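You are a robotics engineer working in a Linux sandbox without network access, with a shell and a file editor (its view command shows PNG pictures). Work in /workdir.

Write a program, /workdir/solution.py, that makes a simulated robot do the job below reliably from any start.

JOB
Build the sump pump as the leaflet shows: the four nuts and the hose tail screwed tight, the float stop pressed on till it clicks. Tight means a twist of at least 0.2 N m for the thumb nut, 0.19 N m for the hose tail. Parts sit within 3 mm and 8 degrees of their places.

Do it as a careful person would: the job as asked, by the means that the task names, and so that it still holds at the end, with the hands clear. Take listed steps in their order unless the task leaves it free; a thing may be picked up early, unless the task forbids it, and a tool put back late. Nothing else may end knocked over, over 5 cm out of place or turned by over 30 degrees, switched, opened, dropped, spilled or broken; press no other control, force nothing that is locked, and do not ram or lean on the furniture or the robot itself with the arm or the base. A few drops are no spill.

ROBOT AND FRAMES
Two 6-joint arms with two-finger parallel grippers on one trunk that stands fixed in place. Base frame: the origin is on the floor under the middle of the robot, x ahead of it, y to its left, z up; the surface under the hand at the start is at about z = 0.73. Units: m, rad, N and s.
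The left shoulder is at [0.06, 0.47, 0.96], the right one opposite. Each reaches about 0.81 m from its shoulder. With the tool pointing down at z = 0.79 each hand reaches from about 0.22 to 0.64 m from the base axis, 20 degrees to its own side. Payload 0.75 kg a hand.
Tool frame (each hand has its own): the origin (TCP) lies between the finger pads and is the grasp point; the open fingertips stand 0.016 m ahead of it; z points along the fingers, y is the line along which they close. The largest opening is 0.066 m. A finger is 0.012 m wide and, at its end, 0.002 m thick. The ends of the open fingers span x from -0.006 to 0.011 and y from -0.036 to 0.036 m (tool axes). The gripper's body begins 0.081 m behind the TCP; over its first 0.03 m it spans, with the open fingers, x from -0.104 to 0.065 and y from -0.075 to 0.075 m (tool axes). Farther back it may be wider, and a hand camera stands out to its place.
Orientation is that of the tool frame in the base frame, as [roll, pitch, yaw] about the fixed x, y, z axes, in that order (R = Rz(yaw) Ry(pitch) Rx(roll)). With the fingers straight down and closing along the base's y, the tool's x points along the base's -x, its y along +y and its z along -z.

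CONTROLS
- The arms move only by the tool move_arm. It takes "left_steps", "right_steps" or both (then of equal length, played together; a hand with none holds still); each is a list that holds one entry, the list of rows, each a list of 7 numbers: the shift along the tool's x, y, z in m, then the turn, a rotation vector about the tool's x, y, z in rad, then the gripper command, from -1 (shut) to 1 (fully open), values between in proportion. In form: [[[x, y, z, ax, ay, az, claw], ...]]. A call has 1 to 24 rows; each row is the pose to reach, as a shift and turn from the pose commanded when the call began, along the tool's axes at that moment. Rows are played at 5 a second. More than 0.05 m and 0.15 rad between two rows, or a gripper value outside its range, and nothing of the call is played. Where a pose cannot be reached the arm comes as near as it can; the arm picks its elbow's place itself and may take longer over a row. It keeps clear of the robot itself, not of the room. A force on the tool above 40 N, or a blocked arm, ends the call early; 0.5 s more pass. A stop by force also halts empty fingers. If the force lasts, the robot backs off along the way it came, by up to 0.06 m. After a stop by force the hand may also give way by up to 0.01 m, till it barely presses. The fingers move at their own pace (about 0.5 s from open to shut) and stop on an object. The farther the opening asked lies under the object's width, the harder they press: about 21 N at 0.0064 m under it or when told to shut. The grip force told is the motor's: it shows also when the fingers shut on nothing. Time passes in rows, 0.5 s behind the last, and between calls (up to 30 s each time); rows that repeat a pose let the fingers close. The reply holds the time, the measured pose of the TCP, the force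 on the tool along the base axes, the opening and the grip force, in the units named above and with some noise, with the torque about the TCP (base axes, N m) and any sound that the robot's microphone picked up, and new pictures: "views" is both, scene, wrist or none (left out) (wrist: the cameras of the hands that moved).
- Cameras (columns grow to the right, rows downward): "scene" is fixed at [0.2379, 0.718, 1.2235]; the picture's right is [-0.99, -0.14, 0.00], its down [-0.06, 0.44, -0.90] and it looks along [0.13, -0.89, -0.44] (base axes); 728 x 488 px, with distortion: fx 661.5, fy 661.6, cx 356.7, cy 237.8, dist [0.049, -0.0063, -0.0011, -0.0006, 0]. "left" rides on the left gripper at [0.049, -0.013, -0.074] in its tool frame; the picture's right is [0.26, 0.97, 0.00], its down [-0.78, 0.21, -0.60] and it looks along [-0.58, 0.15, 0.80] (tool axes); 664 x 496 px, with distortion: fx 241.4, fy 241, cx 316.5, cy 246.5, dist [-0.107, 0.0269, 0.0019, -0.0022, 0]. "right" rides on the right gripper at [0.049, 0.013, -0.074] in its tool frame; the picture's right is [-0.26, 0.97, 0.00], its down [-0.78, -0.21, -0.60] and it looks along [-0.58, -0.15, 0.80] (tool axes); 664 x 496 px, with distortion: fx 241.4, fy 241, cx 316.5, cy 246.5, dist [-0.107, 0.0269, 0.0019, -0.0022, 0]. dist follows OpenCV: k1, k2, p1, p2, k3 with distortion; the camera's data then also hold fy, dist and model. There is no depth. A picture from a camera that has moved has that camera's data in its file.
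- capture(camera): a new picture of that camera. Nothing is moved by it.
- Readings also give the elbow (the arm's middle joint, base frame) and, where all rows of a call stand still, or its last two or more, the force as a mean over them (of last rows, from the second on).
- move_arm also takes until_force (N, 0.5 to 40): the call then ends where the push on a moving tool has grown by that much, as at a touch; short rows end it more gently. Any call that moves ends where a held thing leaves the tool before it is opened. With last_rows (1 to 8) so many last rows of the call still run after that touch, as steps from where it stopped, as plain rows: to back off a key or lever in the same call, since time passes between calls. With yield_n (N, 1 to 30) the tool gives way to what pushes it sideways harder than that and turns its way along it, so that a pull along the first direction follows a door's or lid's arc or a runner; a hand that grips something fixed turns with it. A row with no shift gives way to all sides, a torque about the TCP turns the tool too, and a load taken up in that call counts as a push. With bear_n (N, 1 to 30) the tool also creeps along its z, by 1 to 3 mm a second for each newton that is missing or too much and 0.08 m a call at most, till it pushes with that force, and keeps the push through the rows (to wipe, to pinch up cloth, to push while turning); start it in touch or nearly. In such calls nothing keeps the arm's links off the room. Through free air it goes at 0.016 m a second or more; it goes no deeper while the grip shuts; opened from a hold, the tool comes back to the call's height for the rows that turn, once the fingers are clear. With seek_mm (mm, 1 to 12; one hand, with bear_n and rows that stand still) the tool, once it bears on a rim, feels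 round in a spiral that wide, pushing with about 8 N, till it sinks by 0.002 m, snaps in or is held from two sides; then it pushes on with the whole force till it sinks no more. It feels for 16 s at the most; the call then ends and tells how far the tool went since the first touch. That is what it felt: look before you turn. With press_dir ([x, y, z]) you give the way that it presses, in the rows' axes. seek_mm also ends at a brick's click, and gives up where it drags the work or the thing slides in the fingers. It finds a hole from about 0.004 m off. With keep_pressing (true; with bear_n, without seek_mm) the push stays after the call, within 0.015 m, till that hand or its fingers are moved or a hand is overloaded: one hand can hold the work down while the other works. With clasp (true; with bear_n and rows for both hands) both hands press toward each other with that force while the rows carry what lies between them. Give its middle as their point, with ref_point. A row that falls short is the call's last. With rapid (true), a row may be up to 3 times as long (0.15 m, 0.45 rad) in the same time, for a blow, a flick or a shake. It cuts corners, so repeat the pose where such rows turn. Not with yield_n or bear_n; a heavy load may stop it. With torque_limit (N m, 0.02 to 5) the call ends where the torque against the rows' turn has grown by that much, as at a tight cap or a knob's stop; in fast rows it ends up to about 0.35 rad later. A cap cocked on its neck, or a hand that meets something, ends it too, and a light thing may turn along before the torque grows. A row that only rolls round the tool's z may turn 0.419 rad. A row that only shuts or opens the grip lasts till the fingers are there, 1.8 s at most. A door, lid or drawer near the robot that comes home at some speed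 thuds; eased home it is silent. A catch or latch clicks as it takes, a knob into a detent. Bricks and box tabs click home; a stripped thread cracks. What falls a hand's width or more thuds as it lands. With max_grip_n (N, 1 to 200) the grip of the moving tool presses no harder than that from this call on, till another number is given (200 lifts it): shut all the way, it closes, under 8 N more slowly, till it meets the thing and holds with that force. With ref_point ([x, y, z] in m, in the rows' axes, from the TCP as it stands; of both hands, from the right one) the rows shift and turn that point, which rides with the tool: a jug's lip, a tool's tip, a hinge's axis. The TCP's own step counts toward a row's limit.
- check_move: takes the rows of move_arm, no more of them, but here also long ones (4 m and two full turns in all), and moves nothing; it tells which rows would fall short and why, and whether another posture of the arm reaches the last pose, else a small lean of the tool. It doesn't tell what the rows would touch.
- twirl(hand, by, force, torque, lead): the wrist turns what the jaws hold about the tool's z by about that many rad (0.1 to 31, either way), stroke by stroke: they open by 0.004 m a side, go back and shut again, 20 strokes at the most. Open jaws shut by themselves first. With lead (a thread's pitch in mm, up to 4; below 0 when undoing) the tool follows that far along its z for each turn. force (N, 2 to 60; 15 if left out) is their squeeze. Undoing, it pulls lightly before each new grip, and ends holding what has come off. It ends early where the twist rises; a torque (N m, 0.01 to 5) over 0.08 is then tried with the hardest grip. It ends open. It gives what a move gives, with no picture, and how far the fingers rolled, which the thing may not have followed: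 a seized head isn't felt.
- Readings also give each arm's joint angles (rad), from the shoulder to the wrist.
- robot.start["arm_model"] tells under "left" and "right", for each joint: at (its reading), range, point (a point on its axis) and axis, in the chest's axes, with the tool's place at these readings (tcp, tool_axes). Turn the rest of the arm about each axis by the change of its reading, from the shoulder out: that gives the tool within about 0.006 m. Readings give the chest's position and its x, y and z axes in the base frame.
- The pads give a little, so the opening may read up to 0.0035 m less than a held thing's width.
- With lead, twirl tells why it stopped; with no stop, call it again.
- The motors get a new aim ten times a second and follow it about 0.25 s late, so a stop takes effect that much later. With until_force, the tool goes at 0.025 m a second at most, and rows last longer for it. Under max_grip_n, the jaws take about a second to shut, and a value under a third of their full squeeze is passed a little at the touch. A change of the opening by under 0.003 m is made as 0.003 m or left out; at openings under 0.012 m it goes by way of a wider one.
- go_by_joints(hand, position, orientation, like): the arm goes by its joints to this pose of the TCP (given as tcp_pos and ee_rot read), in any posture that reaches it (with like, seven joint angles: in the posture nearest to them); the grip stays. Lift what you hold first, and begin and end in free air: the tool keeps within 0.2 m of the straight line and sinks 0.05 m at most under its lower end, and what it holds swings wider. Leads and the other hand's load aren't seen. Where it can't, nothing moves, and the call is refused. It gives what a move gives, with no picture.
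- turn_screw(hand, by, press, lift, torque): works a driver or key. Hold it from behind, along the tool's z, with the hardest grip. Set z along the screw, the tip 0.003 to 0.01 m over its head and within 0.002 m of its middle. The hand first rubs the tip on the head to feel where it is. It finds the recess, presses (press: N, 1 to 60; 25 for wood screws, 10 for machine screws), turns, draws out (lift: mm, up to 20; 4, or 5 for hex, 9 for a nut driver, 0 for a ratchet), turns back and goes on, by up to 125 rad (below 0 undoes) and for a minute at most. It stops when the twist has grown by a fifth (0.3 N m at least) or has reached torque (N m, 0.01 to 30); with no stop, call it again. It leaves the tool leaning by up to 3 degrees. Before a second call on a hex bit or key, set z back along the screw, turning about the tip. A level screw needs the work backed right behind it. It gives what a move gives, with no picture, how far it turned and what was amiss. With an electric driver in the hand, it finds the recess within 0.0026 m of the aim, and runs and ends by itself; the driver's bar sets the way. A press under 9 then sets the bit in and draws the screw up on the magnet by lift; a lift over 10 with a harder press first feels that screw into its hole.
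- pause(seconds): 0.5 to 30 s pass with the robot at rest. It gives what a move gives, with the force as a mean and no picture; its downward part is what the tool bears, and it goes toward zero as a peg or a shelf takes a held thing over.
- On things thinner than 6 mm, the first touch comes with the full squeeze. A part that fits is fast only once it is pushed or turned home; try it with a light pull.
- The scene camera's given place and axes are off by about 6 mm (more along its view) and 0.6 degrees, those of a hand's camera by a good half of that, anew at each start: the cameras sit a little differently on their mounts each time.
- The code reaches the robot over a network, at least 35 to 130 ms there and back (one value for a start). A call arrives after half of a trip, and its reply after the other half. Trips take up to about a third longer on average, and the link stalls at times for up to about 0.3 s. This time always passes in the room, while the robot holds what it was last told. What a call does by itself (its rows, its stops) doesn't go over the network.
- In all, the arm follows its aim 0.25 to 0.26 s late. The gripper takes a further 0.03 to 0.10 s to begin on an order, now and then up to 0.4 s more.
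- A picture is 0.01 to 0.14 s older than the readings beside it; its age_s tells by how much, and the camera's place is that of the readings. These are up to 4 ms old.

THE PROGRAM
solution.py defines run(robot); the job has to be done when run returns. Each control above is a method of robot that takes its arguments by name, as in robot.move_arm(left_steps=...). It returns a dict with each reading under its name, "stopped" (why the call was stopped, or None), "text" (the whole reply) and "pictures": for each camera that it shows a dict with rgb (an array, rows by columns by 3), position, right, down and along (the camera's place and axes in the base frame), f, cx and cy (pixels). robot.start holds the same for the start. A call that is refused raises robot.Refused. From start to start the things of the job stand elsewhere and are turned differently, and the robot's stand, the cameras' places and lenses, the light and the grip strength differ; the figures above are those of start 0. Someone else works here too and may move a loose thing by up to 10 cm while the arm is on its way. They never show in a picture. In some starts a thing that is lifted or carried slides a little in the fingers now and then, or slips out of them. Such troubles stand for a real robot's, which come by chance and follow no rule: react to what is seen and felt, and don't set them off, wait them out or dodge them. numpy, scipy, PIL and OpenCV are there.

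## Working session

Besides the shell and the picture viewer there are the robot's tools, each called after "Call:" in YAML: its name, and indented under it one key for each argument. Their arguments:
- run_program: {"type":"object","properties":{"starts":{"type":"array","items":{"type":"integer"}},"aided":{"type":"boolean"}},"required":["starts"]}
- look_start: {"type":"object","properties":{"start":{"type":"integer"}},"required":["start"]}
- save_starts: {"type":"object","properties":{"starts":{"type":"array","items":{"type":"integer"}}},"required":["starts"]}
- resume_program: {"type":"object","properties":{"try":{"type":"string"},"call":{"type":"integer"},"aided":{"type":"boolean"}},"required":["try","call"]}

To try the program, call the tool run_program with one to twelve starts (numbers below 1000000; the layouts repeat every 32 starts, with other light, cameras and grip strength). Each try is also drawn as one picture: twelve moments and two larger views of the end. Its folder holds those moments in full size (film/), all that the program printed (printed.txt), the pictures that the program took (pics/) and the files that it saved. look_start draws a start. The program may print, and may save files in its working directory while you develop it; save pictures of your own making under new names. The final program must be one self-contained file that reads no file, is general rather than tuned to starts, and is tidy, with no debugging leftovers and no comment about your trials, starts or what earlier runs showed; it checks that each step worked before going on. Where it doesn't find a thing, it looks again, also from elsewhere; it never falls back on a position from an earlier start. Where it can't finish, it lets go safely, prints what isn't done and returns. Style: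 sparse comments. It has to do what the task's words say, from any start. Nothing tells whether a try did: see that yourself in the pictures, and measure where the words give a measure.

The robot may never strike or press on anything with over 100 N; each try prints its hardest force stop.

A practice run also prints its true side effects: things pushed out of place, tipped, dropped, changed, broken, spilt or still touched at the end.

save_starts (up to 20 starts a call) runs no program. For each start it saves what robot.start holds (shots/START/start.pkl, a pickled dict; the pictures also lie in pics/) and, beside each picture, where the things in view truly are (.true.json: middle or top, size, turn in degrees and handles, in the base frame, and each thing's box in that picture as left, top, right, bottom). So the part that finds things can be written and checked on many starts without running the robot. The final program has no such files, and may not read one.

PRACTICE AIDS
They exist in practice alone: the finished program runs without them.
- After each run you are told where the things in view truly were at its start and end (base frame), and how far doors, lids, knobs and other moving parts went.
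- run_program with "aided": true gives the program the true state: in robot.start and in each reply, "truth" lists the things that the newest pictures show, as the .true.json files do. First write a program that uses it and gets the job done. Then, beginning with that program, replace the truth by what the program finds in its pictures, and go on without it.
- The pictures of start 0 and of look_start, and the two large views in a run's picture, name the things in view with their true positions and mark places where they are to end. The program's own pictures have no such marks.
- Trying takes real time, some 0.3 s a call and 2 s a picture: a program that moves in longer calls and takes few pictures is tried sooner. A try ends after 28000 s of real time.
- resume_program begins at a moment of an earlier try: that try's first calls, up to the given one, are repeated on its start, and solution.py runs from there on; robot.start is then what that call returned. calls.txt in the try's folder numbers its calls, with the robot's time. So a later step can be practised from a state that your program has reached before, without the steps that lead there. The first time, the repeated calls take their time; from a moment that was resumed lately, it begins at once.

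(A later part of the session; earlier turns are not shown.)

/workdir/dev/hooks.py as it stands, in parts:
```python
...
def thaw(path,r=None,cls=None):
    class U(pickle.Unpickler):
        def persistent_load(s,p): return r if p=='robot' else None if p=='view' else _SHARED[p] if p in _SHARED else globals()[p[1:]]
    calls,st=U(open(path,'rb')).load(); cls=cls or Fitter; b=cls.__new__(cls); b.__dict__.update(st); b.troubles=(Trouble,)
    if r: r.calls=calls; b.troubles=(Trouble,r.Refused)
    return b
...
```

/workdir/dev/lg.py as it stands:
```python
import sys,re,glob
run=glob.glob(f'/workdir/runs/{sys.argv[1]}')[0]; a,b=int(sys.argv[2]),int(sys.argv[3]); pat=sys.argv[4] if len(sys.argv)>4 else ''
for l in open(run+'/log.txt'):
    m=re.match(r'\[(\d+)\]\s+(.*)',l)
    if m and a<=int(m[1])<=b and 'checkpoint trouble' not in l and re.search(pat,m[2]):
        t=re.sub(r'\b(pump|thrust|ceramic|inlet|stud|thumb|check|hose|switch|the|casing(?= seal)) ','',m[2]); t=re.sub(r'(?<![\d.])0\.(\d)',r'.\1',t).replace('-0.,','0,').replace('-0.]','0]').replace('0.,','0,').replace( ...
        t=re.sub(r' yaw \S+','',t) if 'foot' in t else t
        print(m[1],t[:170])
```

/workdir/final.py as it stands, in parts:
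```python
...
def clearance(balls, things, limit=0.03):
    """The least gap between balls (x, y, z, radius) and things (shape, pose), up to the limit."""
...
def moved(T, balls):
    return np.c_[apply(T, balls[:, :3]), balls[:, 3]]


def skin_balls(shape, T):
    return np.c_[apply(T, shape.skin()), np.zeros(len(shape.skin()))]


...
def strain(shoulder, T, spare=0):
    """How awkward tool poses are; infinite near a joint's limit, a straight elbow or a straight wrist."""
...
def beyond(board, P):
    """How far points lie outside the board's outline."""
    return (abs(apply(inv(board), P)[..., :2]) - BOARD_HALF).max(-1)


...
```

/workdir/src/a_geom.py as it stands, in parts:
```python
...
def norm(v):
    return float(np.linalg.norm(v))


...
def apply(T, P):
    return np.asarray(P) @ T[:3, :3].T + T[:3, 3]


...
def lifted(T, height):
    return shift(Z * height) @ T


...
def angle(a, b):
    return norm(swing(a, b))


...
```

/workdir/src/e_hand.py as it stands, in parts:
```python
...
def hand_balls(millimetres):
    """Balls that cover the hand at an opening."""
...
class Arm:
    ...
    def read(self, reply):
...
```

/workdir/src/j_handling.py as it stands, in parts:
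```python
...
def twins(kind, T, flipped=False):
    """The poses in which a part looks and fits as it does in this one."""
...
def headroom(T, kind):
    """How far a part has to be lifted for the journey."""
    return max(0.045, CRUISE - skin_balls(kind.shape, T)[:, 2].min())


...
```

Call:
run_program:
  starts: [96,99,102,103,105,112,113,115,117,118,121,122]
  aided: true

```text
start 96: the program ran to its end; ended at 1886 s after 1244 calls; force stops 0; side effects: none; picture: runs/044_start96/film.png
truly, at the start (base frame, m): pump foot middle [0.427, -0.157, 0.794], turned -89.0 degrees; inlet screen middle [0.55, -0.043, 0.75], turned -95.0 degrees; ceramic shaft middle [0.571, -0.1, 0.779], turned -89.0 degrees; thrust bush middle [0.319, -0.136, 0.746], turned 70.0 degrees; pump casing middle [0.581, 0.185, 0.764], turned 168.0 degrees; impeller middle [0.536, -0.171, 0.764], turned 13.0 degrees; casing seal middle [0.569, -0.31, 0.754], turned -89.0 degrees; pump motor middle [0.543, -0.533, 0.781], turned 164.0 degrees; stud washer middle [0.425, 0.01, 0.751], turned -89.0 degrees; stud washer middle [0.425, 0.062, 0.751], turned -89.0 degrees; stud washer middle [0.37, 0.01, 0.751], turned -89.0 degrees; stud washer middle [0.37, 0.062, 0.751], turned -89.0 degrees; check valve middle [0.316, 0.163, 0.759], turned 38.0 degrees; switch float middle [0.415, -0.515, 0.76], turned -21.0 degrees; thumb nut middle [0.336, -0.453, 0.749], turned -96.0 degrees; thumb nut middle [0.392, -0.398, 0.749], turned 144.0 degrees
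truly, at the end (base frame, m): pump foot middle [0.428, -0.158, 0.794], turned -90.0 degrees; inlet screen middle [0.429, -0.162, 0.762], turned 25.0 degrees; pump casing middle [0.428, -0.188, 0.794], turned -90.0 degrees; pump motor middle [0.428, -0.162, 0.835], turned -90.0 degrees; stud washer middle [0.38, -0.116, 0.803], turned -150.0 degrees; stud washer middle [0.381, -0.21, 0.803], turned -61.0 degrees; stud washer middle [0.474, -0.115, 0.803], turned 165.0 degrees; check valve middle [0.427, -0.251, 0.809], turned -24.0 degrees; switch float middle [0.427, -0.064, 0.78], turned 23.0 degrees; thumb nut middle [0.475, -0.115, 0.811], turned -57.0 degrees; thumb nut middle [0.475, -0.209, 0.811], turned 112.0 degrees; thumb nut middle [0.381, -0.21, 0.811], turned 100.0 degrees; thumb nut middle [0.381, -0.116, 0.811], turned -129.0 degrees; hose tail middle [0.427, -0.251, 0.828], turned -49.0 degrees; float stop middle [0.427, -0.065, 0.845], turned -164.0 degrees; sump pump board middle [0.457, -0.161, 0.742], turned -89.0 degrees
The pump is built.

start 99: the program ran to its end; ended at 1754 s after 1167 calls; force stops 0; side effects: none; picture: runs/044_start99/film.png
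truly, at the start (base frame, m): pump foot middle [0.399, -0.199, 0.794], turned -1.0 degrees; inlet screen middle [0.578, -0.005, 0.75], turned -89.0 degrees; ceramic shaft middle [0.579, -0.075, 0.779], turned -89.0 degrees; thrust bush middle [0.423, -0.061, 0.746], turned 130.0 degrees; pump casing middle [0.52, 0.144, 0.764], turned 89.0 degrees; impeller middle [0.497, -0.035, 0.764], turned -25.0 degrees; casing seal middle [0.577, -0.285, 0.754], turned -89.0 degrees; pump motor middle [0.549, -0.42, 0.781], turned -89.0 degrees; stud washer middle [0.433, 0.035, 0.751], turned -89.0 degrees; stud washer middle [0.432, 0.087, 0.751], turned -89.0 degrees; stud washer middle [0.378, 0.034, 0.751], turned -89.0 degrees; stud washer middle [0.377, 0.086, 0.751], turned -89.0 degrees; check valve middle [0.417, 0.162, 0.759], turned -163.0 degrees; switch float middle [0.319, -0.477, 0.76], turned 156.0 degrees; thumb nut middle [0.329, -0.044, 0.749], turned 69.0 degrees; thumb nut middle [0.422, -0.403, 0.749], turned -175.0 degrees
truly, at the end (base frame, m): pump foot middle [0.399, -0.199, 0.794], turned -2.0 degrees; inlet screen middle [0.405, -0.199, 0.762], turned 117.0 degrees; pump casing middle [0.43, -0.2, 0.794], turned -2.0 degrees; pump motor middle [0.404, -0.2, 0.835], turned -2.0 degrees; stud washer middle [0.359, -0.15, 0.803], turned 150.0 degrees; switch float middle [0.306, -0.196, 0.78], turned -86.0 degrees; thumb nut middle [0.356, -0.245, 0.811], turned 15.0 degrees; thumb nut middle [0.453, -0.154, 0.811], turned 173.0 degrees; thumb nut middle [0.45, -0.248, 0.811], turned 103.0 degrees; thumb nut middle [0.359, -0.151, 0.811], turned 63.0 degrees; hose tail middle [0.493, -0.202, 0.828], turned -103.0 degrees; float stop middle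 [0.306, -0.196, 0.845], turned -18.0 degrees; sump pump board middle [0.465, -0.136, 0.742], turned -89.0 degrees
The pump is built.

start 102: the program ran to its end; ended at 2019 s after 1385 calls; force stops 0; side effects: none; picture: runs/044_start102/film.png
truly, at the start (base frame, m): pump foot middle [0.45, -0.047, 0.794], turned -91.0 degrees; inlet screen middle [0.33, 0.114, 0.75], turned 11.0 degrees; ceramic shaft middle [0.596, 0.005, 0.779], turned -91.0 degrees; thrust bush middle [0.574, -0.145, 0.746], turned 167.0 degrees; pump casing middle [0.559, 0.221, 0.764], turned -91.0 degrees; impeller middle [0.504, -0.227, 0.764], turned 164.0 degrees; casing seal middle [0.587, -0.204, 0.754], turned -91.0 degrees; pump motor middle [0.585, -0.38, 0.781], turned 29.0 degrees; stud washer middle [0.452, 0.12, 0.751], turned -91.0 degrees; stud washer middle [0.453, 0.172, 0.751], turned -91.0 degrees; stud washer middle [0.397, 0.12, 0.751], turned -91.0 degrees; stud washer middle [0.398, 0.172, 0.751], turned -91.0 degrees; check valve middle [0.354, -0.09, 0.759], turned -12.0 degrees; switch float middle [0.344, -0.403, 0.76], turned -158.0 degrees; thumb nut middle [0.328, -0.008, 0.749], turned -162.0 degrees; thumb nut middle [0.401, -0.383, 0.749], turned -101.0 degrees
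truly, at the end (base frame, m): pump foot middle [0.449, -0.048, 0.794], turned -90.0 degrees; inlet screen middle [0.45, -0.052, 0.762], turned -5.0 degrees; pump casing middle [0.449, -0.079, 0.794], turned -90.0 degrees; pump motor middle [0.449, -0.052, 0.835], turned -90.0 degrees; stud washer middle [0.496, -0.006, 0.803], turned -152.0 degrees; stud washer middle [0.402, -0.1, 0.803], turned 59.0 degrees; stud washer middle [0.496, -0.1, 0.803], turned -28.0 degrees; stud washer middle [0.403, -0.006, 0.803], turned -106.0 degrees; switch float middle [0.449, 0.046, 0.78], turned -23.0 degrees; thumb nut middle [0.402, -0.006, 0.811], turned -96.0 degrees; thumb nut middle [0.402, -0.1, 0.811], turned 83.0 degrees; thumb nut middle [0.496, -0.1, 0.811], turned -168.0 degrees; thumb nut middle [0.496, -0.006, 0.811], turned -33.0 degrees; hose tail middle [0.449, -0.142, 0.828], turned 12.0 degrees; float stop middle [0.449, 0.045, 0.845], turned -158.0 degrees
The pump is built.

start 103: the program ran to its end; ended at 1633 s after 1117 calls; force stops 0; side effects: none; picture: runs/044_start103/film.png
truly, at the start (base frame, m): pump foot middle [0.403, -0.125, 0.794], turned -90.0 degrees; inlet screen middle [0.285, -0.006, 0.75], turned 98.0 degrees; ceramic shaft middle [0.548, -0.07, 0.779], turned -90.0 degrees; thrust bush middle [0.514, -0.041, 0.746], turned -118.0 degrees; pump casing middle [0.527, 0.142, 0.764], turned -90.0 degrees; impeller middle [0.397, -0.344, 0.764], turned -174.0 degrees; casing seal middle [0.543, -0.28, 0.754], turned -90.0 degrees; pump motor middle [0.471, -0.494, 0.781], turned 75.0 degrees; stud washer middle [0.403, 0.042, 0.751], turned -90.0 degrees; stud washer middle [0.403, 0.094, 0.751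], turned -90.0 degrees; stud washer middle [0.348, 0.042, 0.751], turned -90.0 degrees; stud washer middle [0.348, 0.094, 0.751], turned -90.0 degrees; check valve middle [0.285, -0.074, 0.759], turned -72.0 degrees; switch float middle [0.294, -0.279, 0.76], turned -72.0 degrees; thumb nut middle [0.46, -0.295, 0.749], turned 130.0 degrees; thumb nut middle [0.576, -0.124, 0.749], turned -5.0 degrees
truly, at the end (base frame, m): pump foot middle [0.403, -0.126, 0.794], turned -91.0 degrees; inlet screen middle [0.404, -0.131, 0.762], turned 83.0 degrees; pump casing middle [0.403, -0.157, 0.794], turned -91.0 degrees; pump motor middle [0.404, -0.13, 0.835], turned -91.0 degrees; stud washer middle [0.45, -0.085, 0.803], turned -129.0 degrees; stud washer middle [0.357, -0.083, 0.803], turned -106.0 degrees; stud washer middle [0.45, -0.178, 0.803], turned 42.0 degrees; stud washer middle [0.355, -0.177, 0.803], turned -136.0 degrees; check valve middle [0.403, -0.22, 0.809], turned -103.0 degrees; switch float middle [0.404, -0.033, 0.78], turned -75.0 degrees; thumb nut middle [0.45, -0.179, 0.811], turned 6.0 degrees; thumb nut middle [0.451, -0.085, 0.811], turned 118.0 degrees; thumb nut middle [0.356, -0.177, 0.811], turned -27.0 degrees; thumb nut middle [0.357, -0.083, 0.811], turned 120.0 degrees; hose tail middle [0.402, -0.22, 0.828], turned 28.0 degrees; float stop middle [0.405, -0.033, 0.845], turned 113.0 degrees
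The pump is built.

start 105: the program ran to its end; ended at 1927 s after 1355 calls; force stops 0; side effects: none; picture: runs/044_start105/film.png
truly, at the start (base frame, m): pump foot middle [0.453, -0.125, 0.794], turned -90.0 degrees; inlet screen middle [0.58, 0.017, 0.75], turned 6.0 degrees; ceramic shaft middle [0.598, -0.07, 0.779], turned -90.0 degrees; thrust bush middle [0.634, -0.104, 0.746], turned 117.0 degrees; pump casing middle [0.565, 0.172, 0.764], turned -176.0 degrees; impeller middle [0.611, -0.192, 0.764], turned 120.0 degrees; casing seal middle [0.593, -0.28, 0.754], turned -90.0 degrees; pump motor middle [0.563, -0.415, 0.781], turned -90.0 degrees; stud washer middle [0.453, 0.042, 0.751], turned -90.0 degrees; stud washer middle [0.453, 0.094, 0.751], turned -90.0 degrees; stud washer middle [0.398, 0.042, 0.751], turned -90.0 degrees; stud washer middle [0.398, 0.094, 0.751], turned -90.0 degrees; check valve middle [0.342, 0.104, 0.759], turned -25.0 degrees; switch float middle [0.453, -0.299, 0.76], turned 20.0 degrees; thumb nut middle [0.518, -0.326, 0.749], turned 176.0 degrees; thumb nut middle [0.309, -0.433, 0.737], turned -31.0 degrees
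truly, at the end (base frame, m): pump foot middle [0.453, -0.126, 0.794], turned -91.0 degrees; inlet screen middle [0.454, -0.131, 0.762], turned 94.0 degrees; pump casing middle [0.454, -0.157, 0.794], turned -91.0 degrees; pump motor middle [0.454, -0.131, 0.835], turned -91.0 degrees; stud washer middle [0.406, -0.177, 0.803], turned -165.0 degrees; switch float middle [0.455, -0.034, 0.78], turned 13.0 degrees; thumb nut middle [0.5, -0.179, 0.811], turned 140.0 degrees; thumb nut middle [0.407, -0.084, 0.811], turned 56.0 degrees; thumb nut middle [0.406, -0.178, 0.811], turned 50.0 degrees; hose tail middle [0.453, -0.22, 0.828], turned 148.0 degrees; float stop middle [0.454, -0.033, 0.845], turned 109.0 degrees
The pump is built.

start 112: the program ran to its end; ended at 1807 s after 1197 calls; force stops 0; side effects: none; picture: runs/044_start112/film.png
truly, at the start (base frame, m): pump foot middle [0.405, -0.002, 0.794], turned 64.0 degrees; inlet screen middle [0.569, 0.161, 0.75], turned -15.0 degrees; ceramic shaft middle [0.598, 0.096, 0.779], turned -90.0 degrees; thrust bush middle [0.631, 0.059, 0.746], turned 75.0 degrees; pump casing middle [0.549, 0.309, 0.764], turned 85.0 degrees; impeller middle [0.593, -0.024, 0.764], turned -90.0 degrees; casing seal middle [0.593, -0.114, 0.754], turned -90.0 degrees; pump motor middle [0.562, -0.249, 0.781], turned -90.0 degrees; stud washer middle [0.453, 0.208, 0.751], turned -90.0 degrees; stud washer middle [0.453, 0.26, 0.751], turned -90.0 degrees; stud washer middle [0.398, 0.208, 0.751], turned -90.0 degrees; stud washer middle [0.398, 0.26, 0.751], turned -90.0 degrees; check valve middle [0.36, 0.355, 0.759], turned 76.0 degrees; switch float middle [0.464, -0.228, 0.76],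 turned 76.0 degrees; thumb nut middle [0.425, -0.302, 0.749], turned 126.0 degrees; thumb nut middle [0.555, 0.028, 0.749], turned 60.0 degrees
truly, at the end (base frame, m): pump foot middle [0.398, 0.012, 0.794], turned 66.0 degrees; inlet screen middle [0.4, 0.017, 0.762], turned -54.0 degrees; pump casing middle [0.409, 0.039, 0.794], turned 67.0 degrees; pump motor middle [0.4, 0.016, 0.835], turned 67.0 degrees; stud washer middle [0.376, 0.078, 0.803], turned 37.0 degrees; stud washer middle [0.338, -0.008, 0.803], turned 157.0 degrees; check valve middle [0.435, 0.097, 0.809], turned 54.0 degrees; switch float middle [0.361, -0.073, 0.78], turned -8.0 degrees; thumb nut middle [0.424, -0.046, 0.811], turned 141.0 degrees; thumb nut middle [0.376, 0.078, 0.811], turned 53.0 degrees; thumb nut middle [0.462, 0.04, 0.811], turned -92.0 degrees; thumb nut middle [0.338, -0.008, 0.811], turned -135.0 degrees; hose tail middle [0.434, 0.097, 0.828], turned -16.0 degrees; float stop middle [0.36, -0.073, 0.845], turned 54.0 degrees
The pump is built.

start 113: the program ran to its end; ended at 301 s after 174 calls; force stops 0; side effects: none; picture: runs/044_start113/film.png
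truly, at the start (base frame, m): pump foot middle [0.412, -0.113, 0.794], turned 80.0 degrees; inlet screen middle [0.623, 0.015, 0.75], turned 105.0 degrees; ceramic shaft middle [0.648, -0.07, 0.779], turned -90.0 degrees; thrust bush middle [0.681, -0.1, 0.746], turned 148.0 degrees; pump casing middle [0.608, 0.145, 0.764], turned -90.0 degrees; impeller middle [0.643, -0.19, 0.764], turned -90.0 degrees; casing seal middle [0.643, -0.28, 0.754], turned -90.0 degrees; pump motor middle [0.662, -0.477, 0.781], turned 105.0 degrees; stud washer middle [0.503, 0.042, 0.751], turned -90.0 degrees; stud washer middle [0.503, 0.094, 0.751], turned -90.0 degrees; stud washer middle [0.448, 0.042, 0.751], turned -90.0 degrees; stud washer middle [0.448, 0.094, 0.751], turned -90.0 degrees; check valve middle [0.544, 0.258, 0.759], turned -62.0 degrees; switch float middle [0.377, -0.483, 0.76], turned -25.0 degrees; thumb nut middle [0.525, -0.401, 0.749], turned 112.0 degrees; thumb nut middle [0.466, -0.288, 0.749], turned 44.0 degrees
truly, at the end (base frame, m): pump foot middle [0.412, -0.113, 0.794], turned 80.0 degrees; inlet screen middle [0.623, 0.015, 0.75], turned 105.0 degrees; ceramic shaft middle [0.413, -0.108, 0.795], turned 32.0 degrees; thrust bush middle [0.681, -0.1, 0.746], turned 148.0 degrees; pump casing middle [0.608, 0.145, 0.764], turned -90.0 degrees; impeller middle [0.643, -0.19, 0.764], turned -90.0 degrees; casing seal middle [0.643, -0.28, 0.754], turned -90.0 degrees; pump motor middle [0.662, -0.477, 0.781], turned 105.0 degrees; stud washer middle [0.503, 0.042, 0.751], turned -90.0 degrees; stud washer middle [0.503, 0.094, 0.751], turned -90.0 degrees; stud washer middle [0.448, 0.042, 0.751], turned -90.0 degrees; stud washer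 middle [0.448, 0.094, 0.751], turned -90.0 degrees; check valve middle [0.544, 0.258, 0.759], turned -62.0 degrees; switch float middle [0.377, -0.483, 0.76], turned -25.0 degrees; thumb nut middle [0.525, -0.401, 0.749], turned 112.0 degrees; thumb nut middle [0.466, -0.288, 0.749], turned 44.0 degrees
abort trouble174

start 115: the program ran to its end; ended at 1933 s after 1219 calls; force stops 0; side effects: none; picture: runs/044_start115/film.png
truly, at the start (base frame, m): pump foot middle [0.392, -0.107, 0.794], turned 97.0 degrees; inlet screen middle [0.525, 0.064, 0.75], turned -87.0 degrees; ceramic shaft middle [0.528, -0.006, 0.779], turned -87.0 degrees; thrust bush middle [0.492, -0.014, 0.746], turned -176.0 degrees; pump casing middle [0.504, 0.28, 0.764], turned -39.0 degrees; impeller middle [0.523, -0.076, 0.764], turned 112.0 degrees; casing seal middle [0.533, -0.216, 0.754], turned -87.0 degrees; pump motor middle [0.577, -0.397, 0.781], turned 6.0 degrees; stud washer middle [0.378, 0.1, 0.751], turned -87.0 degrees; stud washer middle [0.376, 0.152, 0.751], turned -87.0 degrees; stud washer middle [0.324, 0.097, 0.751], turned -87.0 degrees; stud washer middle [0.321, 0.149, 0.751], turned -87.0 degrees; check valve middle [0.554, 0.138, 0.759], turned 10.0 degrees; switch float middle [0.466, -0.3, 0.76], turned -164.0 degrees; thumb nut middle [0.249, -0.228, 0.743], turned -87.0 degrees; thumb nut middle [0.26, -0.025, 0.749], turned 168.0 degrees
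truly, at the end (base frame, m): pump foot middle [0.392, -0.107, 0.794], turned 97.0 degrees; inlet screen middle [0.392, -0.103, 0.762], turned -157.0 degrees; pump casing middle [0.389, -0.078, 0.794], turned 97.0 degrees; pump motor middle [0.392, -0.102, 0.835], turned 97.0 degrees; stud washer middle [0.35, -0.154, 0.803], turned -140.0 degrees; stud washer middle [0.432, -0.05, 0.803], turned 40.0 degrees; stud washer middle [0.443, -0.143, 0.803], turned -36.0 degrees; switch float middle [0.403, -0.2, 0.78], turned 159.0 degrees; thumb nut middle [0.433, -0.05, 0.811], turned -11.0 degrees; thumb nut middle [0.444, -0.144, 0.811], turned 93.0 degrees; thumb nut middle [0.339, -0.061, 0.811], turned -72.0 degrees; thumb nut middle [0.351, -0.155, 0.811], turned 119.0 degrees; hose tail middle [0.381, -0.015, 0.828], turned 104.0 degrees; float stop middle [0.403, -0.2, 0.845], turned 62.0 degrees
The pump is built.

start 117: the program ran to its end; ended at 1789 s after 1169 calls; force stops 0; side effects: none; picture: runs/044_start117/film.png
truly, at the start (base frame, m): pump foot middle [0.449, -0.088, 0.794], turned -91.0 degrees; inlet screen middle [0.529, 0.104, 0.75], turned 172.0 degrees; ceramic shaft middle [0.595, -0.034, 0.779], turned -91.0 degrees; thrust bush middle [0.539, -0.144, 0.746], turned -92.0 degrees; pump casing middle [0.572, 0.243, 0.764], turned -96.0 degrees; impeller middle [0.589, -0.154, 0.764], turned -91.0 degrees; casing seal middle [0.588, -0.244, 0.754], turned -91.0 degrees; pump motor middle [0.593, -0.408, 0.781], turned 133.0 degrees; stud washer middle [0.451, 0.079, 0.751], turned -91.0 degrees; stud washer middle [0.451, 0.131, 0.751], turned -91.0 degrees; stud washer middle [0.396, 0.08, 0.751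], turned -91.0 degrees; stud washer middle [0.396, 0.132, 0.751], turned -91.0 degrees; check valve middle [0.332, 0.183, 0.759], turned 19.0 degrees; switch float middle [0.46, -0.262, 0.76], turned -118.0 degrees; thumb nut middle [0.398, -0.429, 0.749], turned -138.0 degrees; thumb nut middle [0.484, -0.341, 0.749], turned -173.0 degrees
truly, at the end (base frame, m): pump foot middle [0.419, -0.109, 0.794], turned -94.0 degrees; inlet screen middle [0.418, -0.115, 0.762], turned 107.0 degrees; pump casing middle [0.417, -0.139, 0.794], turned -94.0 degrees; pump motor middle [0.419, -0.113, 0.835], turned -94.0 degrees; stud washer middle [0.368, -0.158, 0.803], turned -140.0 degrees; stud washer middle [0.468, -0.07, 0.803], turned -34.0 degrees; stud washer middle [0.462, -0.164, 0.803], turned -94.0 degrees; stud washer middle [0.374, -0.064, 0.803], turned -110.0 degrees; switch float middle [0.425, -0.016, 0.78], turned -65.0 degrees; thumb nut middle [0.462, -0.164, 0.811], turned -162.0 degrees; thumb nut middle [0.374, -0.064, 0.811], turned -88.0 degrees; thumb nut middle [0.468, -0.07, 0.811], turned -46.0 degrees; thumb nut middle [0.369, -0.158, 0.811], turned -87.0 degrees; hose tail middle [0.413, -0.202, 0.828], turned -117.0 degrees; float stop middle [0.424, -0.016, 0.845], turned 63.0 degrees
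The pump is built.

start 118: the program ran to its end; ended at 1865 s after 1241 calls; force stops 0; side effects: none; picture: runs/044_start118/film.png
truly, at the start (base frame, m): pump foot middle [0.404, -0.069, 0.794], turned -90.0 degrees; inlet screen middle [0.543, 0.109, 0.75], turned -124.0 degrees; ceramic shaft middle [0.549, -0.014, 0.779], turned -90.0 degrees; thrust bush middle [0.497, -0.141, 0.746], turned -22.0 degrees; pump casing middle [0.533, 0.255, 0.764], turned 83.0 degrees; impeller middle [0.282, -0.09, 0.764], turned 144.0 degrees; casing seal middle [0.544, -0.224, 0.754], turned -90.0 degrees; pump motor middle [0.464, -0.452, 0.781], turned 75.0 degrees; stud washer middle [0.403, 0.098, 0.751], turned -90.0 degrees; stud washer middle [0.403, 0.15, 0.751], turned -90.0 degrees; stud washer middle [0.348, 0.098, 0.751], turned -90.0 degrees; stud washer middle [0.348, 0.15, 0.751], turned -90.0 degrees; check valve middle [0.311, 0.263, 0.759], turned -59.0 degrees; switch float middle [0.286, -0.227, 0.76], turned 27.0 degrees; thumb nut middle [0.295, -0.16, 0.749], turned 66.0 degrees; thumb nut middle [0.26, -0.304, 0.737], turned -144.0 degrees
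truly, at the end (base frame, m): pump foot middle [0.396, -0.078, 0.794], turned -91.0 degrees; inlet screen middle [0.396, -0.083, 0.762], turned -155.0 degrees; pump casing middle [0.395, -0.108, 0.794], turned -91.0 degrees; pump motor middle [0.397, -0.082, 0.835], turned -91.0 degrees; stud washer middle [0.348, -0.129, 0.803], turned 28.0 degrees; stud washer middle [0.35, -0.035, 0.803], turned -121.0 degrees; stud washer middle [0.442, -0.13, 0.803], turned -61.0 degrees; stud washer middle [0.444, -0.037, 0.803], turned 44.0 degrees; switch float middle [0.397, 0.015, 0.78], turned 26.0 degrees; thumb nut middle [0.442, -0.13, 0.811], turned -140.0 degrees; thumb nut middle [0.444, -0.036, 0.811], turned 20.0 degrees; thumb nut middle [0.348, -0.129, 0.811], turned -77.0 degrees; thumb nut middle [0.35, -0.035, 0.811], turned 86.0 degrees; hose tail middle [0.394, -0.171, 0.828], turned 11.0 degrees; float stop middle [0.398, 0.015, 0.845], turned 66.0 degrees
The pump is built.

start 121: the program ran to its end; ended at 1724 s after 1196 calls; force stops 0; side effects: none; picture: runs/044_start121/film.png
truly, at the start (base frame, m): pump foot middle [0.453, -0.125, 0.794], turned -90.0 degrees; inlet screen middle [0.598, 0.0, 0.75], turned -90.0 degrees; ceramic shaft middle [0.598, -0.07, 0.779], turned -90.0 degrees; thrust bush middle [0.626, -0.249, 0.746], turned 7.0 degrees; pump casing middle [0.558, 0.145, 0.764], turned -90.0 degrees; impeller middle [0.637, -0.389, 0.764], turned -95.0 degrees; casing seal middle [0.593, -0.28, 0.754], turned -90.0 degrees; pump motor middle [0.53, -0.403, 0.781], turned -180.0 degrees; stud washer middle [0.453, 0.042, 0.751], turned -90.0 degrees; stud washer middle [0.453, 0.094, 0.751],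 turned -90.0 degrees; stud washer middle [0.398, 0.042, 0.751], turned -90.0 degrees; stud washer middle [0.398, 0.094, 0.751], turned -90.0 degrees; check valve middle [0.468, 0.198, 0.759], turned 11.0 degrees; switch float middle [0.325, -0.447, 0.76], turned -34.0 degrees; thumb nut middle [0.52, -0.281, 0.749], turned 109.0 degrees; thumb nut middle [0.376, -0.356, 0.749], turned 53.0 degrees
truly, at the end (base frame, m): pump foot middle [0.455, -0.126, 0.794], turned -91.0 degrees; inlet screen middle [0.455, -0.13, 0.762], turned 179.0 degrees; pump casing middle [0.454, -0.156, 0.794], turned -91.0 degrees; pump motor middle [0.455, -0.13, 0.835], turned -91.0 degrees; stud washer middle [0.408, -0.083, 0.803], turned -107.0 degrees; stud washer middle [0.407, -0.177, 0.803], turned -136.0 degrees; check valve middle [0.454, -0.219, 0.809], turned -51.0 degrees; switch float middle [0.456, -0.033, 0.78], turned 100.0 degrees; thumb nut middle [0.502, -0.084, 0.811], turned 119.0 degrees; thumb nut middle [0.501, -0.178, 0.811], turned -42.0 degrees; thumb nut middle [0.407, -0.177, 0.811], turned 138.0 degrees; thumb nut middle [0.408, -0.083, 0.811], turned 97.0 degrees; hose tail middle [0.453, -0.219, 0.828], turned -22.0 degrees; float stop middle [0.456, -0.033, 0.845], turned -53.0 degrees; sump pump board middle [0.483, -0.13, 0.742], turned -90.0 degrees
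The pump is built.

start 122: the program ran to its end; ended at 2030 s after 1338 calls; force stops 0; side effects: none; picture: runs/044_start122/film.png
truly, at the start (base frame, m): pump foot middle [0.434, 0.013, 0.794], turned -93.0 degrees; inlet screen middle [0.586, 0.13, 0.75], turned -93.0 degrees; ceramic shaft middle [0.582, 0.06, 0.779], turned -93.0 degrees; thrust bush middle [0.336, 0.06, 0.746], turned 45.0 degrees; pump casing middle [0.577, 0.337, 0.764], turned 3.0 degrees; impeller middle [0.542, 0.003, 0.764], turned -166.0 degrees; casing seal middle [0.564, -0.15, 0.754], turned -93.0 degrees; pump motor middle [0.489, -0.259, 0.781], turned 160.0 degrees; stud washer middle [0.443, 0.18, 0.751], turned -93.0 degrees; stud washer middle [0.446, 0.232, 0.751], turned -93.0 degrees; stud washer middle [0.389, 0.183, 0.751], turned -93.0 degrees; stud washer middle [0.392, 0.235, 0.751], turned -93.0 degrees; check valve middle [0.567, 0.202, 0.759], turned 103.0 degrees; switch float middle [0.351, -0.374, 0.76], turned 105.0 degrees; thumb nut middle [0.326, -0.117, 0.749], turned 108.0 degrees; thumb nut middle [0.322, -0.236, 0.749], turned 171.0 degrees
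truly, at the end (base frame, m): pump foot middle [0.434, 0.011, 0.794], turned -94.0 degrees; inlet screen middle [0.434, 0.007, 0.762], turned -128.0 degrees; pump casing middle [0.432, -0.019, 0.794], turned -94.0 degrees; pump motor middle [0.434, 0.007, 0.835], turned -94.0 degrees; stud washer middle [0.484, 0.05, 0.803], turned 22.0 degrees; switch float middle [0.441, 0.104, 0.78], turned 130.0 degrees; thumb nut middle [0.477, -0.044, 0.811], turned 118.0 degrees; thumb nut middle [0.484, 0.05, 0.811], turned 153.0 degrees; thumb nut middle [0.39, 0.056, 0.811], turned -84.0 degrees; thumb nut middle [0.384, -0.037, 0.811], turned 10.0 degrees; hose tail middle [0.428, -0.082, 0.828], turned 128.0 degrees; float stop middle [0.44, 0.104, 0.845], turned 77.0 degrees; sump pump board middle [0.463, 0.007, 0.742], turned -93.0 degrees; sump pump leaflet middle [0.773, 0.02, 0.863], turned -89.0 degrees
abort 18stop
```

```bash
cd /workdir; python3 dev/sum.py 044 | sed -E 's/[0-9]+(nut|tail)@[0-9]+:5(\.[0-9]+)?\/[0-9]+\/-?0\.[0-9] //g'; python3 dev/lg.py 044_start113 50 174 'PLAN|found (inl|thr)|TROUBLE|inspect|see inl|review|^at|grip'; grep -h push runs/044*/log.txt | awk '{print $1,$3,$4,$5,$6}' | tr '\n' ';'
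```

```text
044_start96 last 18stop@1243 t1881 real3916 cpu105 | 03casing@239:R 04impeller@281:w 07washer@379:w 12nut@725:h600(thud; stoppe),T600(the right arm: stopped in row 8 (right hand): the held thing l),5/42/-0.8 14nut@1020:chk,chk,T883(the thumb nut fell off),NOPLAN,R,5/30/-0.2 15valve@1082:R,w 18stop@1243:h1238(snap) | 
044_start99 last 18stop@1166 t1750 real3657 cpu87 | 15valve@990:R 18stop@1166:h1161(snap) | 
044_start102 last 18stop@1383 t2012 real3916 cpu108 | 00shaft@114:w 11nut@675:T504(the thumb nut is not where it was),5.00/45/-0.1 12nut@835:!691,T691(the left arm: stopped in row 6 (left hand): the held thing lef),5.00/46/-0.6 13nut@1030:R,!871,T871(the left arm: stopped in row 8 (left hand): the held thing lef),5/46/0.2 16tail@1276:R,5/20/-0.1 17float@1343:R 18stop@1383:h1378(snap) | 
044_start103 last 18stop@1116 t1628 real3308 cpu99 | 03casing@213:w 18stop@1116:h1111(snap) | 
044_start105 last 18stop@1354 t1922 real4032 cpu116 | 02bush@234:w,w,T155(the thrust bush does not go in),w,w,T176(the thrust bush does not go in),R 03casing@304:R 13nut@1024:w,5.50/62/-0.4 14nut@1142:T1045(the pump was not seen well),w,5/31/0.2 18stop@1354:h1349(snap) | 
044_start112 last 18stop@1196 t1802 real3753 cpu105 | 02bush@182:w 03casing@250:T193(the pump casing is not seen in the fingers),R 08washer@451:R 18stop@1196:h1191(snap) | 
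044_start113 last 00shaft@97 t177 real200 cpu25 | 00shaft@97:w | NOPLAN,NOPLAN,T97(no way was found to move the pump casing),NOPLAN,NOPLAN,T103(no way was found to move the pump casing),NOPLAN,NOPLAN,T107(no way was found to move the pump casing),NOPLAN,NOPLAN,T111(no way was found to move the pump casing),NOPLAN,NOPLAN,T115(no way was found to move the pump casing),NOPLAN,NOPLAN,T119(no way was found to move the pump casing),NOPLAN,NOPLAN,T123(no way was found to move the pump casing),NOPLAN,NOPLAN,T174(no way was found to move the pump casing),ABORT
044_start115 last 18stop@1218 t1929 real3817 cpu119 | 01screen@152:T97(the inlet screen is not where it was) 04impeller@288:w 08washer@429:w 14nut@1011:R,5/43/-0.2 18stop@1218:h1213(snap) | 
044_start117 last 18stop@1168 t1783 real3648 cpu103 | 00shaft@111:w 13nut@844:w,5/44/-0.0 14nut@952:w,5.50/33/0.2 15valve@988:w 18stop@1168:h1163(snap) | 
044_start118 last 18stop@1240 t1860 real3730 cpu112 | 04impeller@308:w,w,T273(the impeller does not go in),chk 11nut@641:T507(the thumb nut is not where it was),5/41/-0.0 15valve@1067:R,w 17float@1204:w 18stop@1240:h1235(snap) | 
044_start121 last 18stop@1195 t1719 real3573 cpu97 | 01screen@152:T103(something is in the way of the fingers at the inlet screen) 02bush@195:w 11nut@619:!492,T492(the right arm: stopped in row 8 (right hand): the held thing l),5/42/-0.7 15valve@1023:R 18stop@1195:h1191(snap) | 
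044_start122 last 18stop@1338 t2030 real4212 cpu116 | 00shaft@95:w,w 03casing@222:T192(the pump casing has to be aimed anew),w 04impeller@270:w 07washer@409:R,w,w 13nut@978:R,5/34/-0.3 15valve@1131:R,h1092(thud; stoppe),T1092(the left arm: stopped in row 8 (left hand): the held thing lef) 17float@1299:R 18stop@1338:w,h1333(snap) | ABORT
57 found screen .66 [622.6,15.3,748.6] .29 False e -.4,.3,-1.4 tilt .3/0
57 found bush .66 [681.1,-98.,745.8] .01 False e .1,2.0,-.2 tilt .0/0
57 PLAN shaft 1.4 direct take right .3 at [648.2,-68.1,742.] grasp 36 lean 37 w 8 put right .2 at [413.,-107.,757.5] grasp 36 lean 36 w 8
69 at [.3,-.3,1.4]
70 grip 6.90 8.00 22.60
72 PLAN shaft .2 direct take - put right .2 at [413.,-107.,757.5] grasp 38 lean 38 w 7
97 PLAN screen None
97 PLAN casing None
97 TROUBLE no way was found to move casing
97 PLAN screen None
103 inspect casing .75
103 PLAN casing None
103 TROUBLE no way was found to move casing
103 PLAN screen None
107 inspect casing .75
107 PLAN casing None
107 TROUBLE no way was found to move casing
107 PLAN screen None
111 inspect casing .75
111 PLAN casing None
111 TROUBLE no way was found to move casing
111 PLAN screen None
115 inspect casing .74
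115 PLAN casing None
115 TROUBLE no way was found to move casing
115 PLAN screen None
119 inspect casing .75
119 PLAN casing None
119 TROUBLE no way was found to move casing
119 PLAN screen None
123 inspect casing .75
123 PLAN casing None
123 TROUBLE no way was found to move casing
123 PLAN screen None
127 inspect casing .75
133 inspect casing .75
174 PLAN casing None
174 TROUBLE no way was found to move casing
[1376] 4 [-0.2,-0.1,0.2] [0.6, 0.3,;[1377] 8 [-0.2,-0.1,0.2] [0.5, -0.1,;[1378] 12 [0.3,-0.3,1.2] [1.4, 2.4,;[1109] 4 [0.1,0.1,0.1] [-0.7, -1.7,;[1110] 8 [0.,0.1,0.3] [-0.7, 0.6,;[1111] 12 [0.3,-0.,1.3] [1.3, 0.8,;[1347] 4 [0.3,-0.,0.1] [0.8, -0.2,;[1348] 8 [0.1,0.,0.2] [0.1, -1.3,;[1349] 12 [0.6,0.1,1.3] [-0.9, -0.5,;[1189] 4 [0.2,0.,0.2] [0.1, -0.6,;[1190] 8 [0.7,0.1,0.6] [-1.0, 0.4,;[1191] 12 [4.2,0.1,3.] [-1.4, -0.2,;[1211] 4 [-0.,-0.,-0.1] [0.5, 0.0,;[1212] 8 [0.,-0.,-0.1] [0.5, 1.0,;[1213] 12 [0.3,0.2,1.1] [1.5, 0.7,;[1161] 4 [0.,0.2,0.8] [2.9, 4.2,;[1162] 8 [0.,0.2,1.] [0.5, 2.3,;[1163] 12 [-0.1,0.2,1.7] [1.8, 2.4,;[1233] 4 [0.1,0.,0.2] [0.4, 0.8,;[1234] 8 [0.2,-0.,0.1] [0.2, 0.3,;[1235] 12 [0.6,0.1,1.1] [-1.0, 0.7,;[1189] 4 [0.2,0.,0.1] [0.6, 1.3,;[1190] 8 [0.1,0.1,0.1] [-0.1, -0.7,;[1191] 12 [0.6,0.1,1.2] [1.4, 1.9,;[1331] 4 [0.1,0.1,0.3] [-0.1, -1.2,;[1332] 8 [0.3,0.1,0.3] [-0.1, 0.1,;[1333] 12 [0.9,-0.,0.9] [2.4, 4.3,;[1236] 4 [0.4,-0.,0.1] [2.5, 2.6,;[1237] 8 [0.8,-0.1,0.2] [0.1, 0.3,;[1238] 12 [0.6,-0.5,1.3] [1.6, -0.5,;[1159] 4 [0.1,0.,0.2] [-0.2, -1.2,;[1160] 8 [2.1,-0.1,1.4] [1.5, -0.5,;[1161] 12 [2.,-0.1,2.3] [0.9, -0.4,;
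```

```bash
cd /workdir; export OMP_NUM_THREADS=1 OPENBLAS_NUM_THREADS=1; cat > /tmp/t1.py <<'E'
exec(open('/workdir/dev/xarm.py').read())
def why(path,kind):
    b=thaw('/workdir/runs/'+path); b.failures=0
    part=[p for p in b.parts if p.kind is kind and p.place is None][0]
    things=b.things(part); print(path,part.middle, 'out',beyond(b.board,part.middle), 'lowest',skin_balls(*part.body)[:,2].min())
    names=['room','plank','leaflet']+['rack']*len(b.racks)+[p.kind.name for p in b.parts if not (p.arm or p.lost or p is part)]+['self']
    res=[]
    for arm in b.arms:
      for hold,width,cost in kind.grasps:
        for T in twins(kind,part.T,True):
            tool=T@hold
            s0=strain(arm.shoulder,tool,True); s=max(s0,strain(arm.shoulder,lifted(tool,headroom(part.T,kind)),True))
            if s0==np.inf or tool[2,2]>-0.1 or abs(tool[2,1])>.5: continue
            opening=min(width+.008,OPEN)
            balls=moved(tool,hand_balls(int(opening/MM)))
            balls[:, 3] += np.clip(0.08 * (np.linalg.norm(balls[:, :3] - apply(tool, TIP), axis=1) - opening / 2), 0, 0.006)
            rooms=[min(clearance(balls+(0,0,h,0),[t],.01) for h in (0,.01,.025,.05)) for t in things+[(kind.shape,T)]]
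            k=np.argmin(rooms); res.append((float(round(rooms[k]*1e3,1)),arm.name,round(angle(hold[:3,2],-Z)/DEG),round(angle(tool[:3,2],-Z)/DEG),names[k],round(float(s0),1),round(float(s),1),round(width*1e3)))
    for r in sorted(res,reverse=True)[:12]: print(r)
    print(len(res),[round(angle(h[:3,2],-Z)/DEG) for h,_,_ in kind.grasps][:24],headroom(part.T,kind))
why('044_start113/ck_trouble97.pkl',SCREEN)
why('044_start113/ck_trouble97.pkl',CASING)
E
python3 /tmp/t1.py
```

```text
044_start113/ck_trouble97.pkl [0.62 0.02 0.75] out -0.07010296200880392 lowest 0.742
(-6.8, 'left', 48, 48, 'pump casing', 0.3, 0.3, 58)
(-7.5, 'left', 48, 48, 'pump casing', 0.2, 0.2, 58)
(-10.3, 'left', 60, 60, 'pump casing', 0.4, 0.4, 58)
(-15.8, 'left', 48, 48, 'stud washer', 0.5, 0.5, 58)
(-29.3, 'left', 60, 60, 'plank', 0.4, 0.4, 58)
5 [0, 5, 5, 12, 12, 24, 24, 36, 36, 48, 48, 60, 60, 75, 75, 90, 90, 110, 110, 135, 135] 0.06400000000000006
044_start113/ck_trouble97.pkl [0.61 0.17 0.77] out -0.0829378223632273 lowest 0.742
(3.9, 'left', 24, 24, 'self', 0.2, 0.3, 36)
(3.8, 'left', 36, 36, 'self', 0.1, 0.1, 36)
(3.6, 'left', 36, 37, 'self', 0.2, 0.2, 18)
(3.6, 'left', 36, 36, 'self', 0.1, 0.1, 36)
(3.6, 'left', 24, 25, 'self', 0.2, 0.2, 18)
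(3.6, 'left', 12, 13, 'self', 0.2, 0.3, 18)
(3.5, 'left', 48, 48, 'self', 0.3, 0.3, 18)
(3.5, 'left', 36, 36, 'self', 0.2, 0.2, 18)
(3.5, 'left', 36, 36, 'self', 0.1, 0.1, 18)
(3.5, 'left', 24, 24, 'self', 0.3, 0.3, 18)
(3.5, 'left', 24, 24, 'self', 0.2, 0.2, 18)
(3.5, 'left', 12, 13, 'self', 0.6, inf, 18)
37 [0, 5, 5, 12, 12, 0, 5, 5, 12, 12, 0, 5, 5, 12, 12, 0, 5, 5, 12, 12, 0, 5, 5, 12] 0.06400000000000006
```

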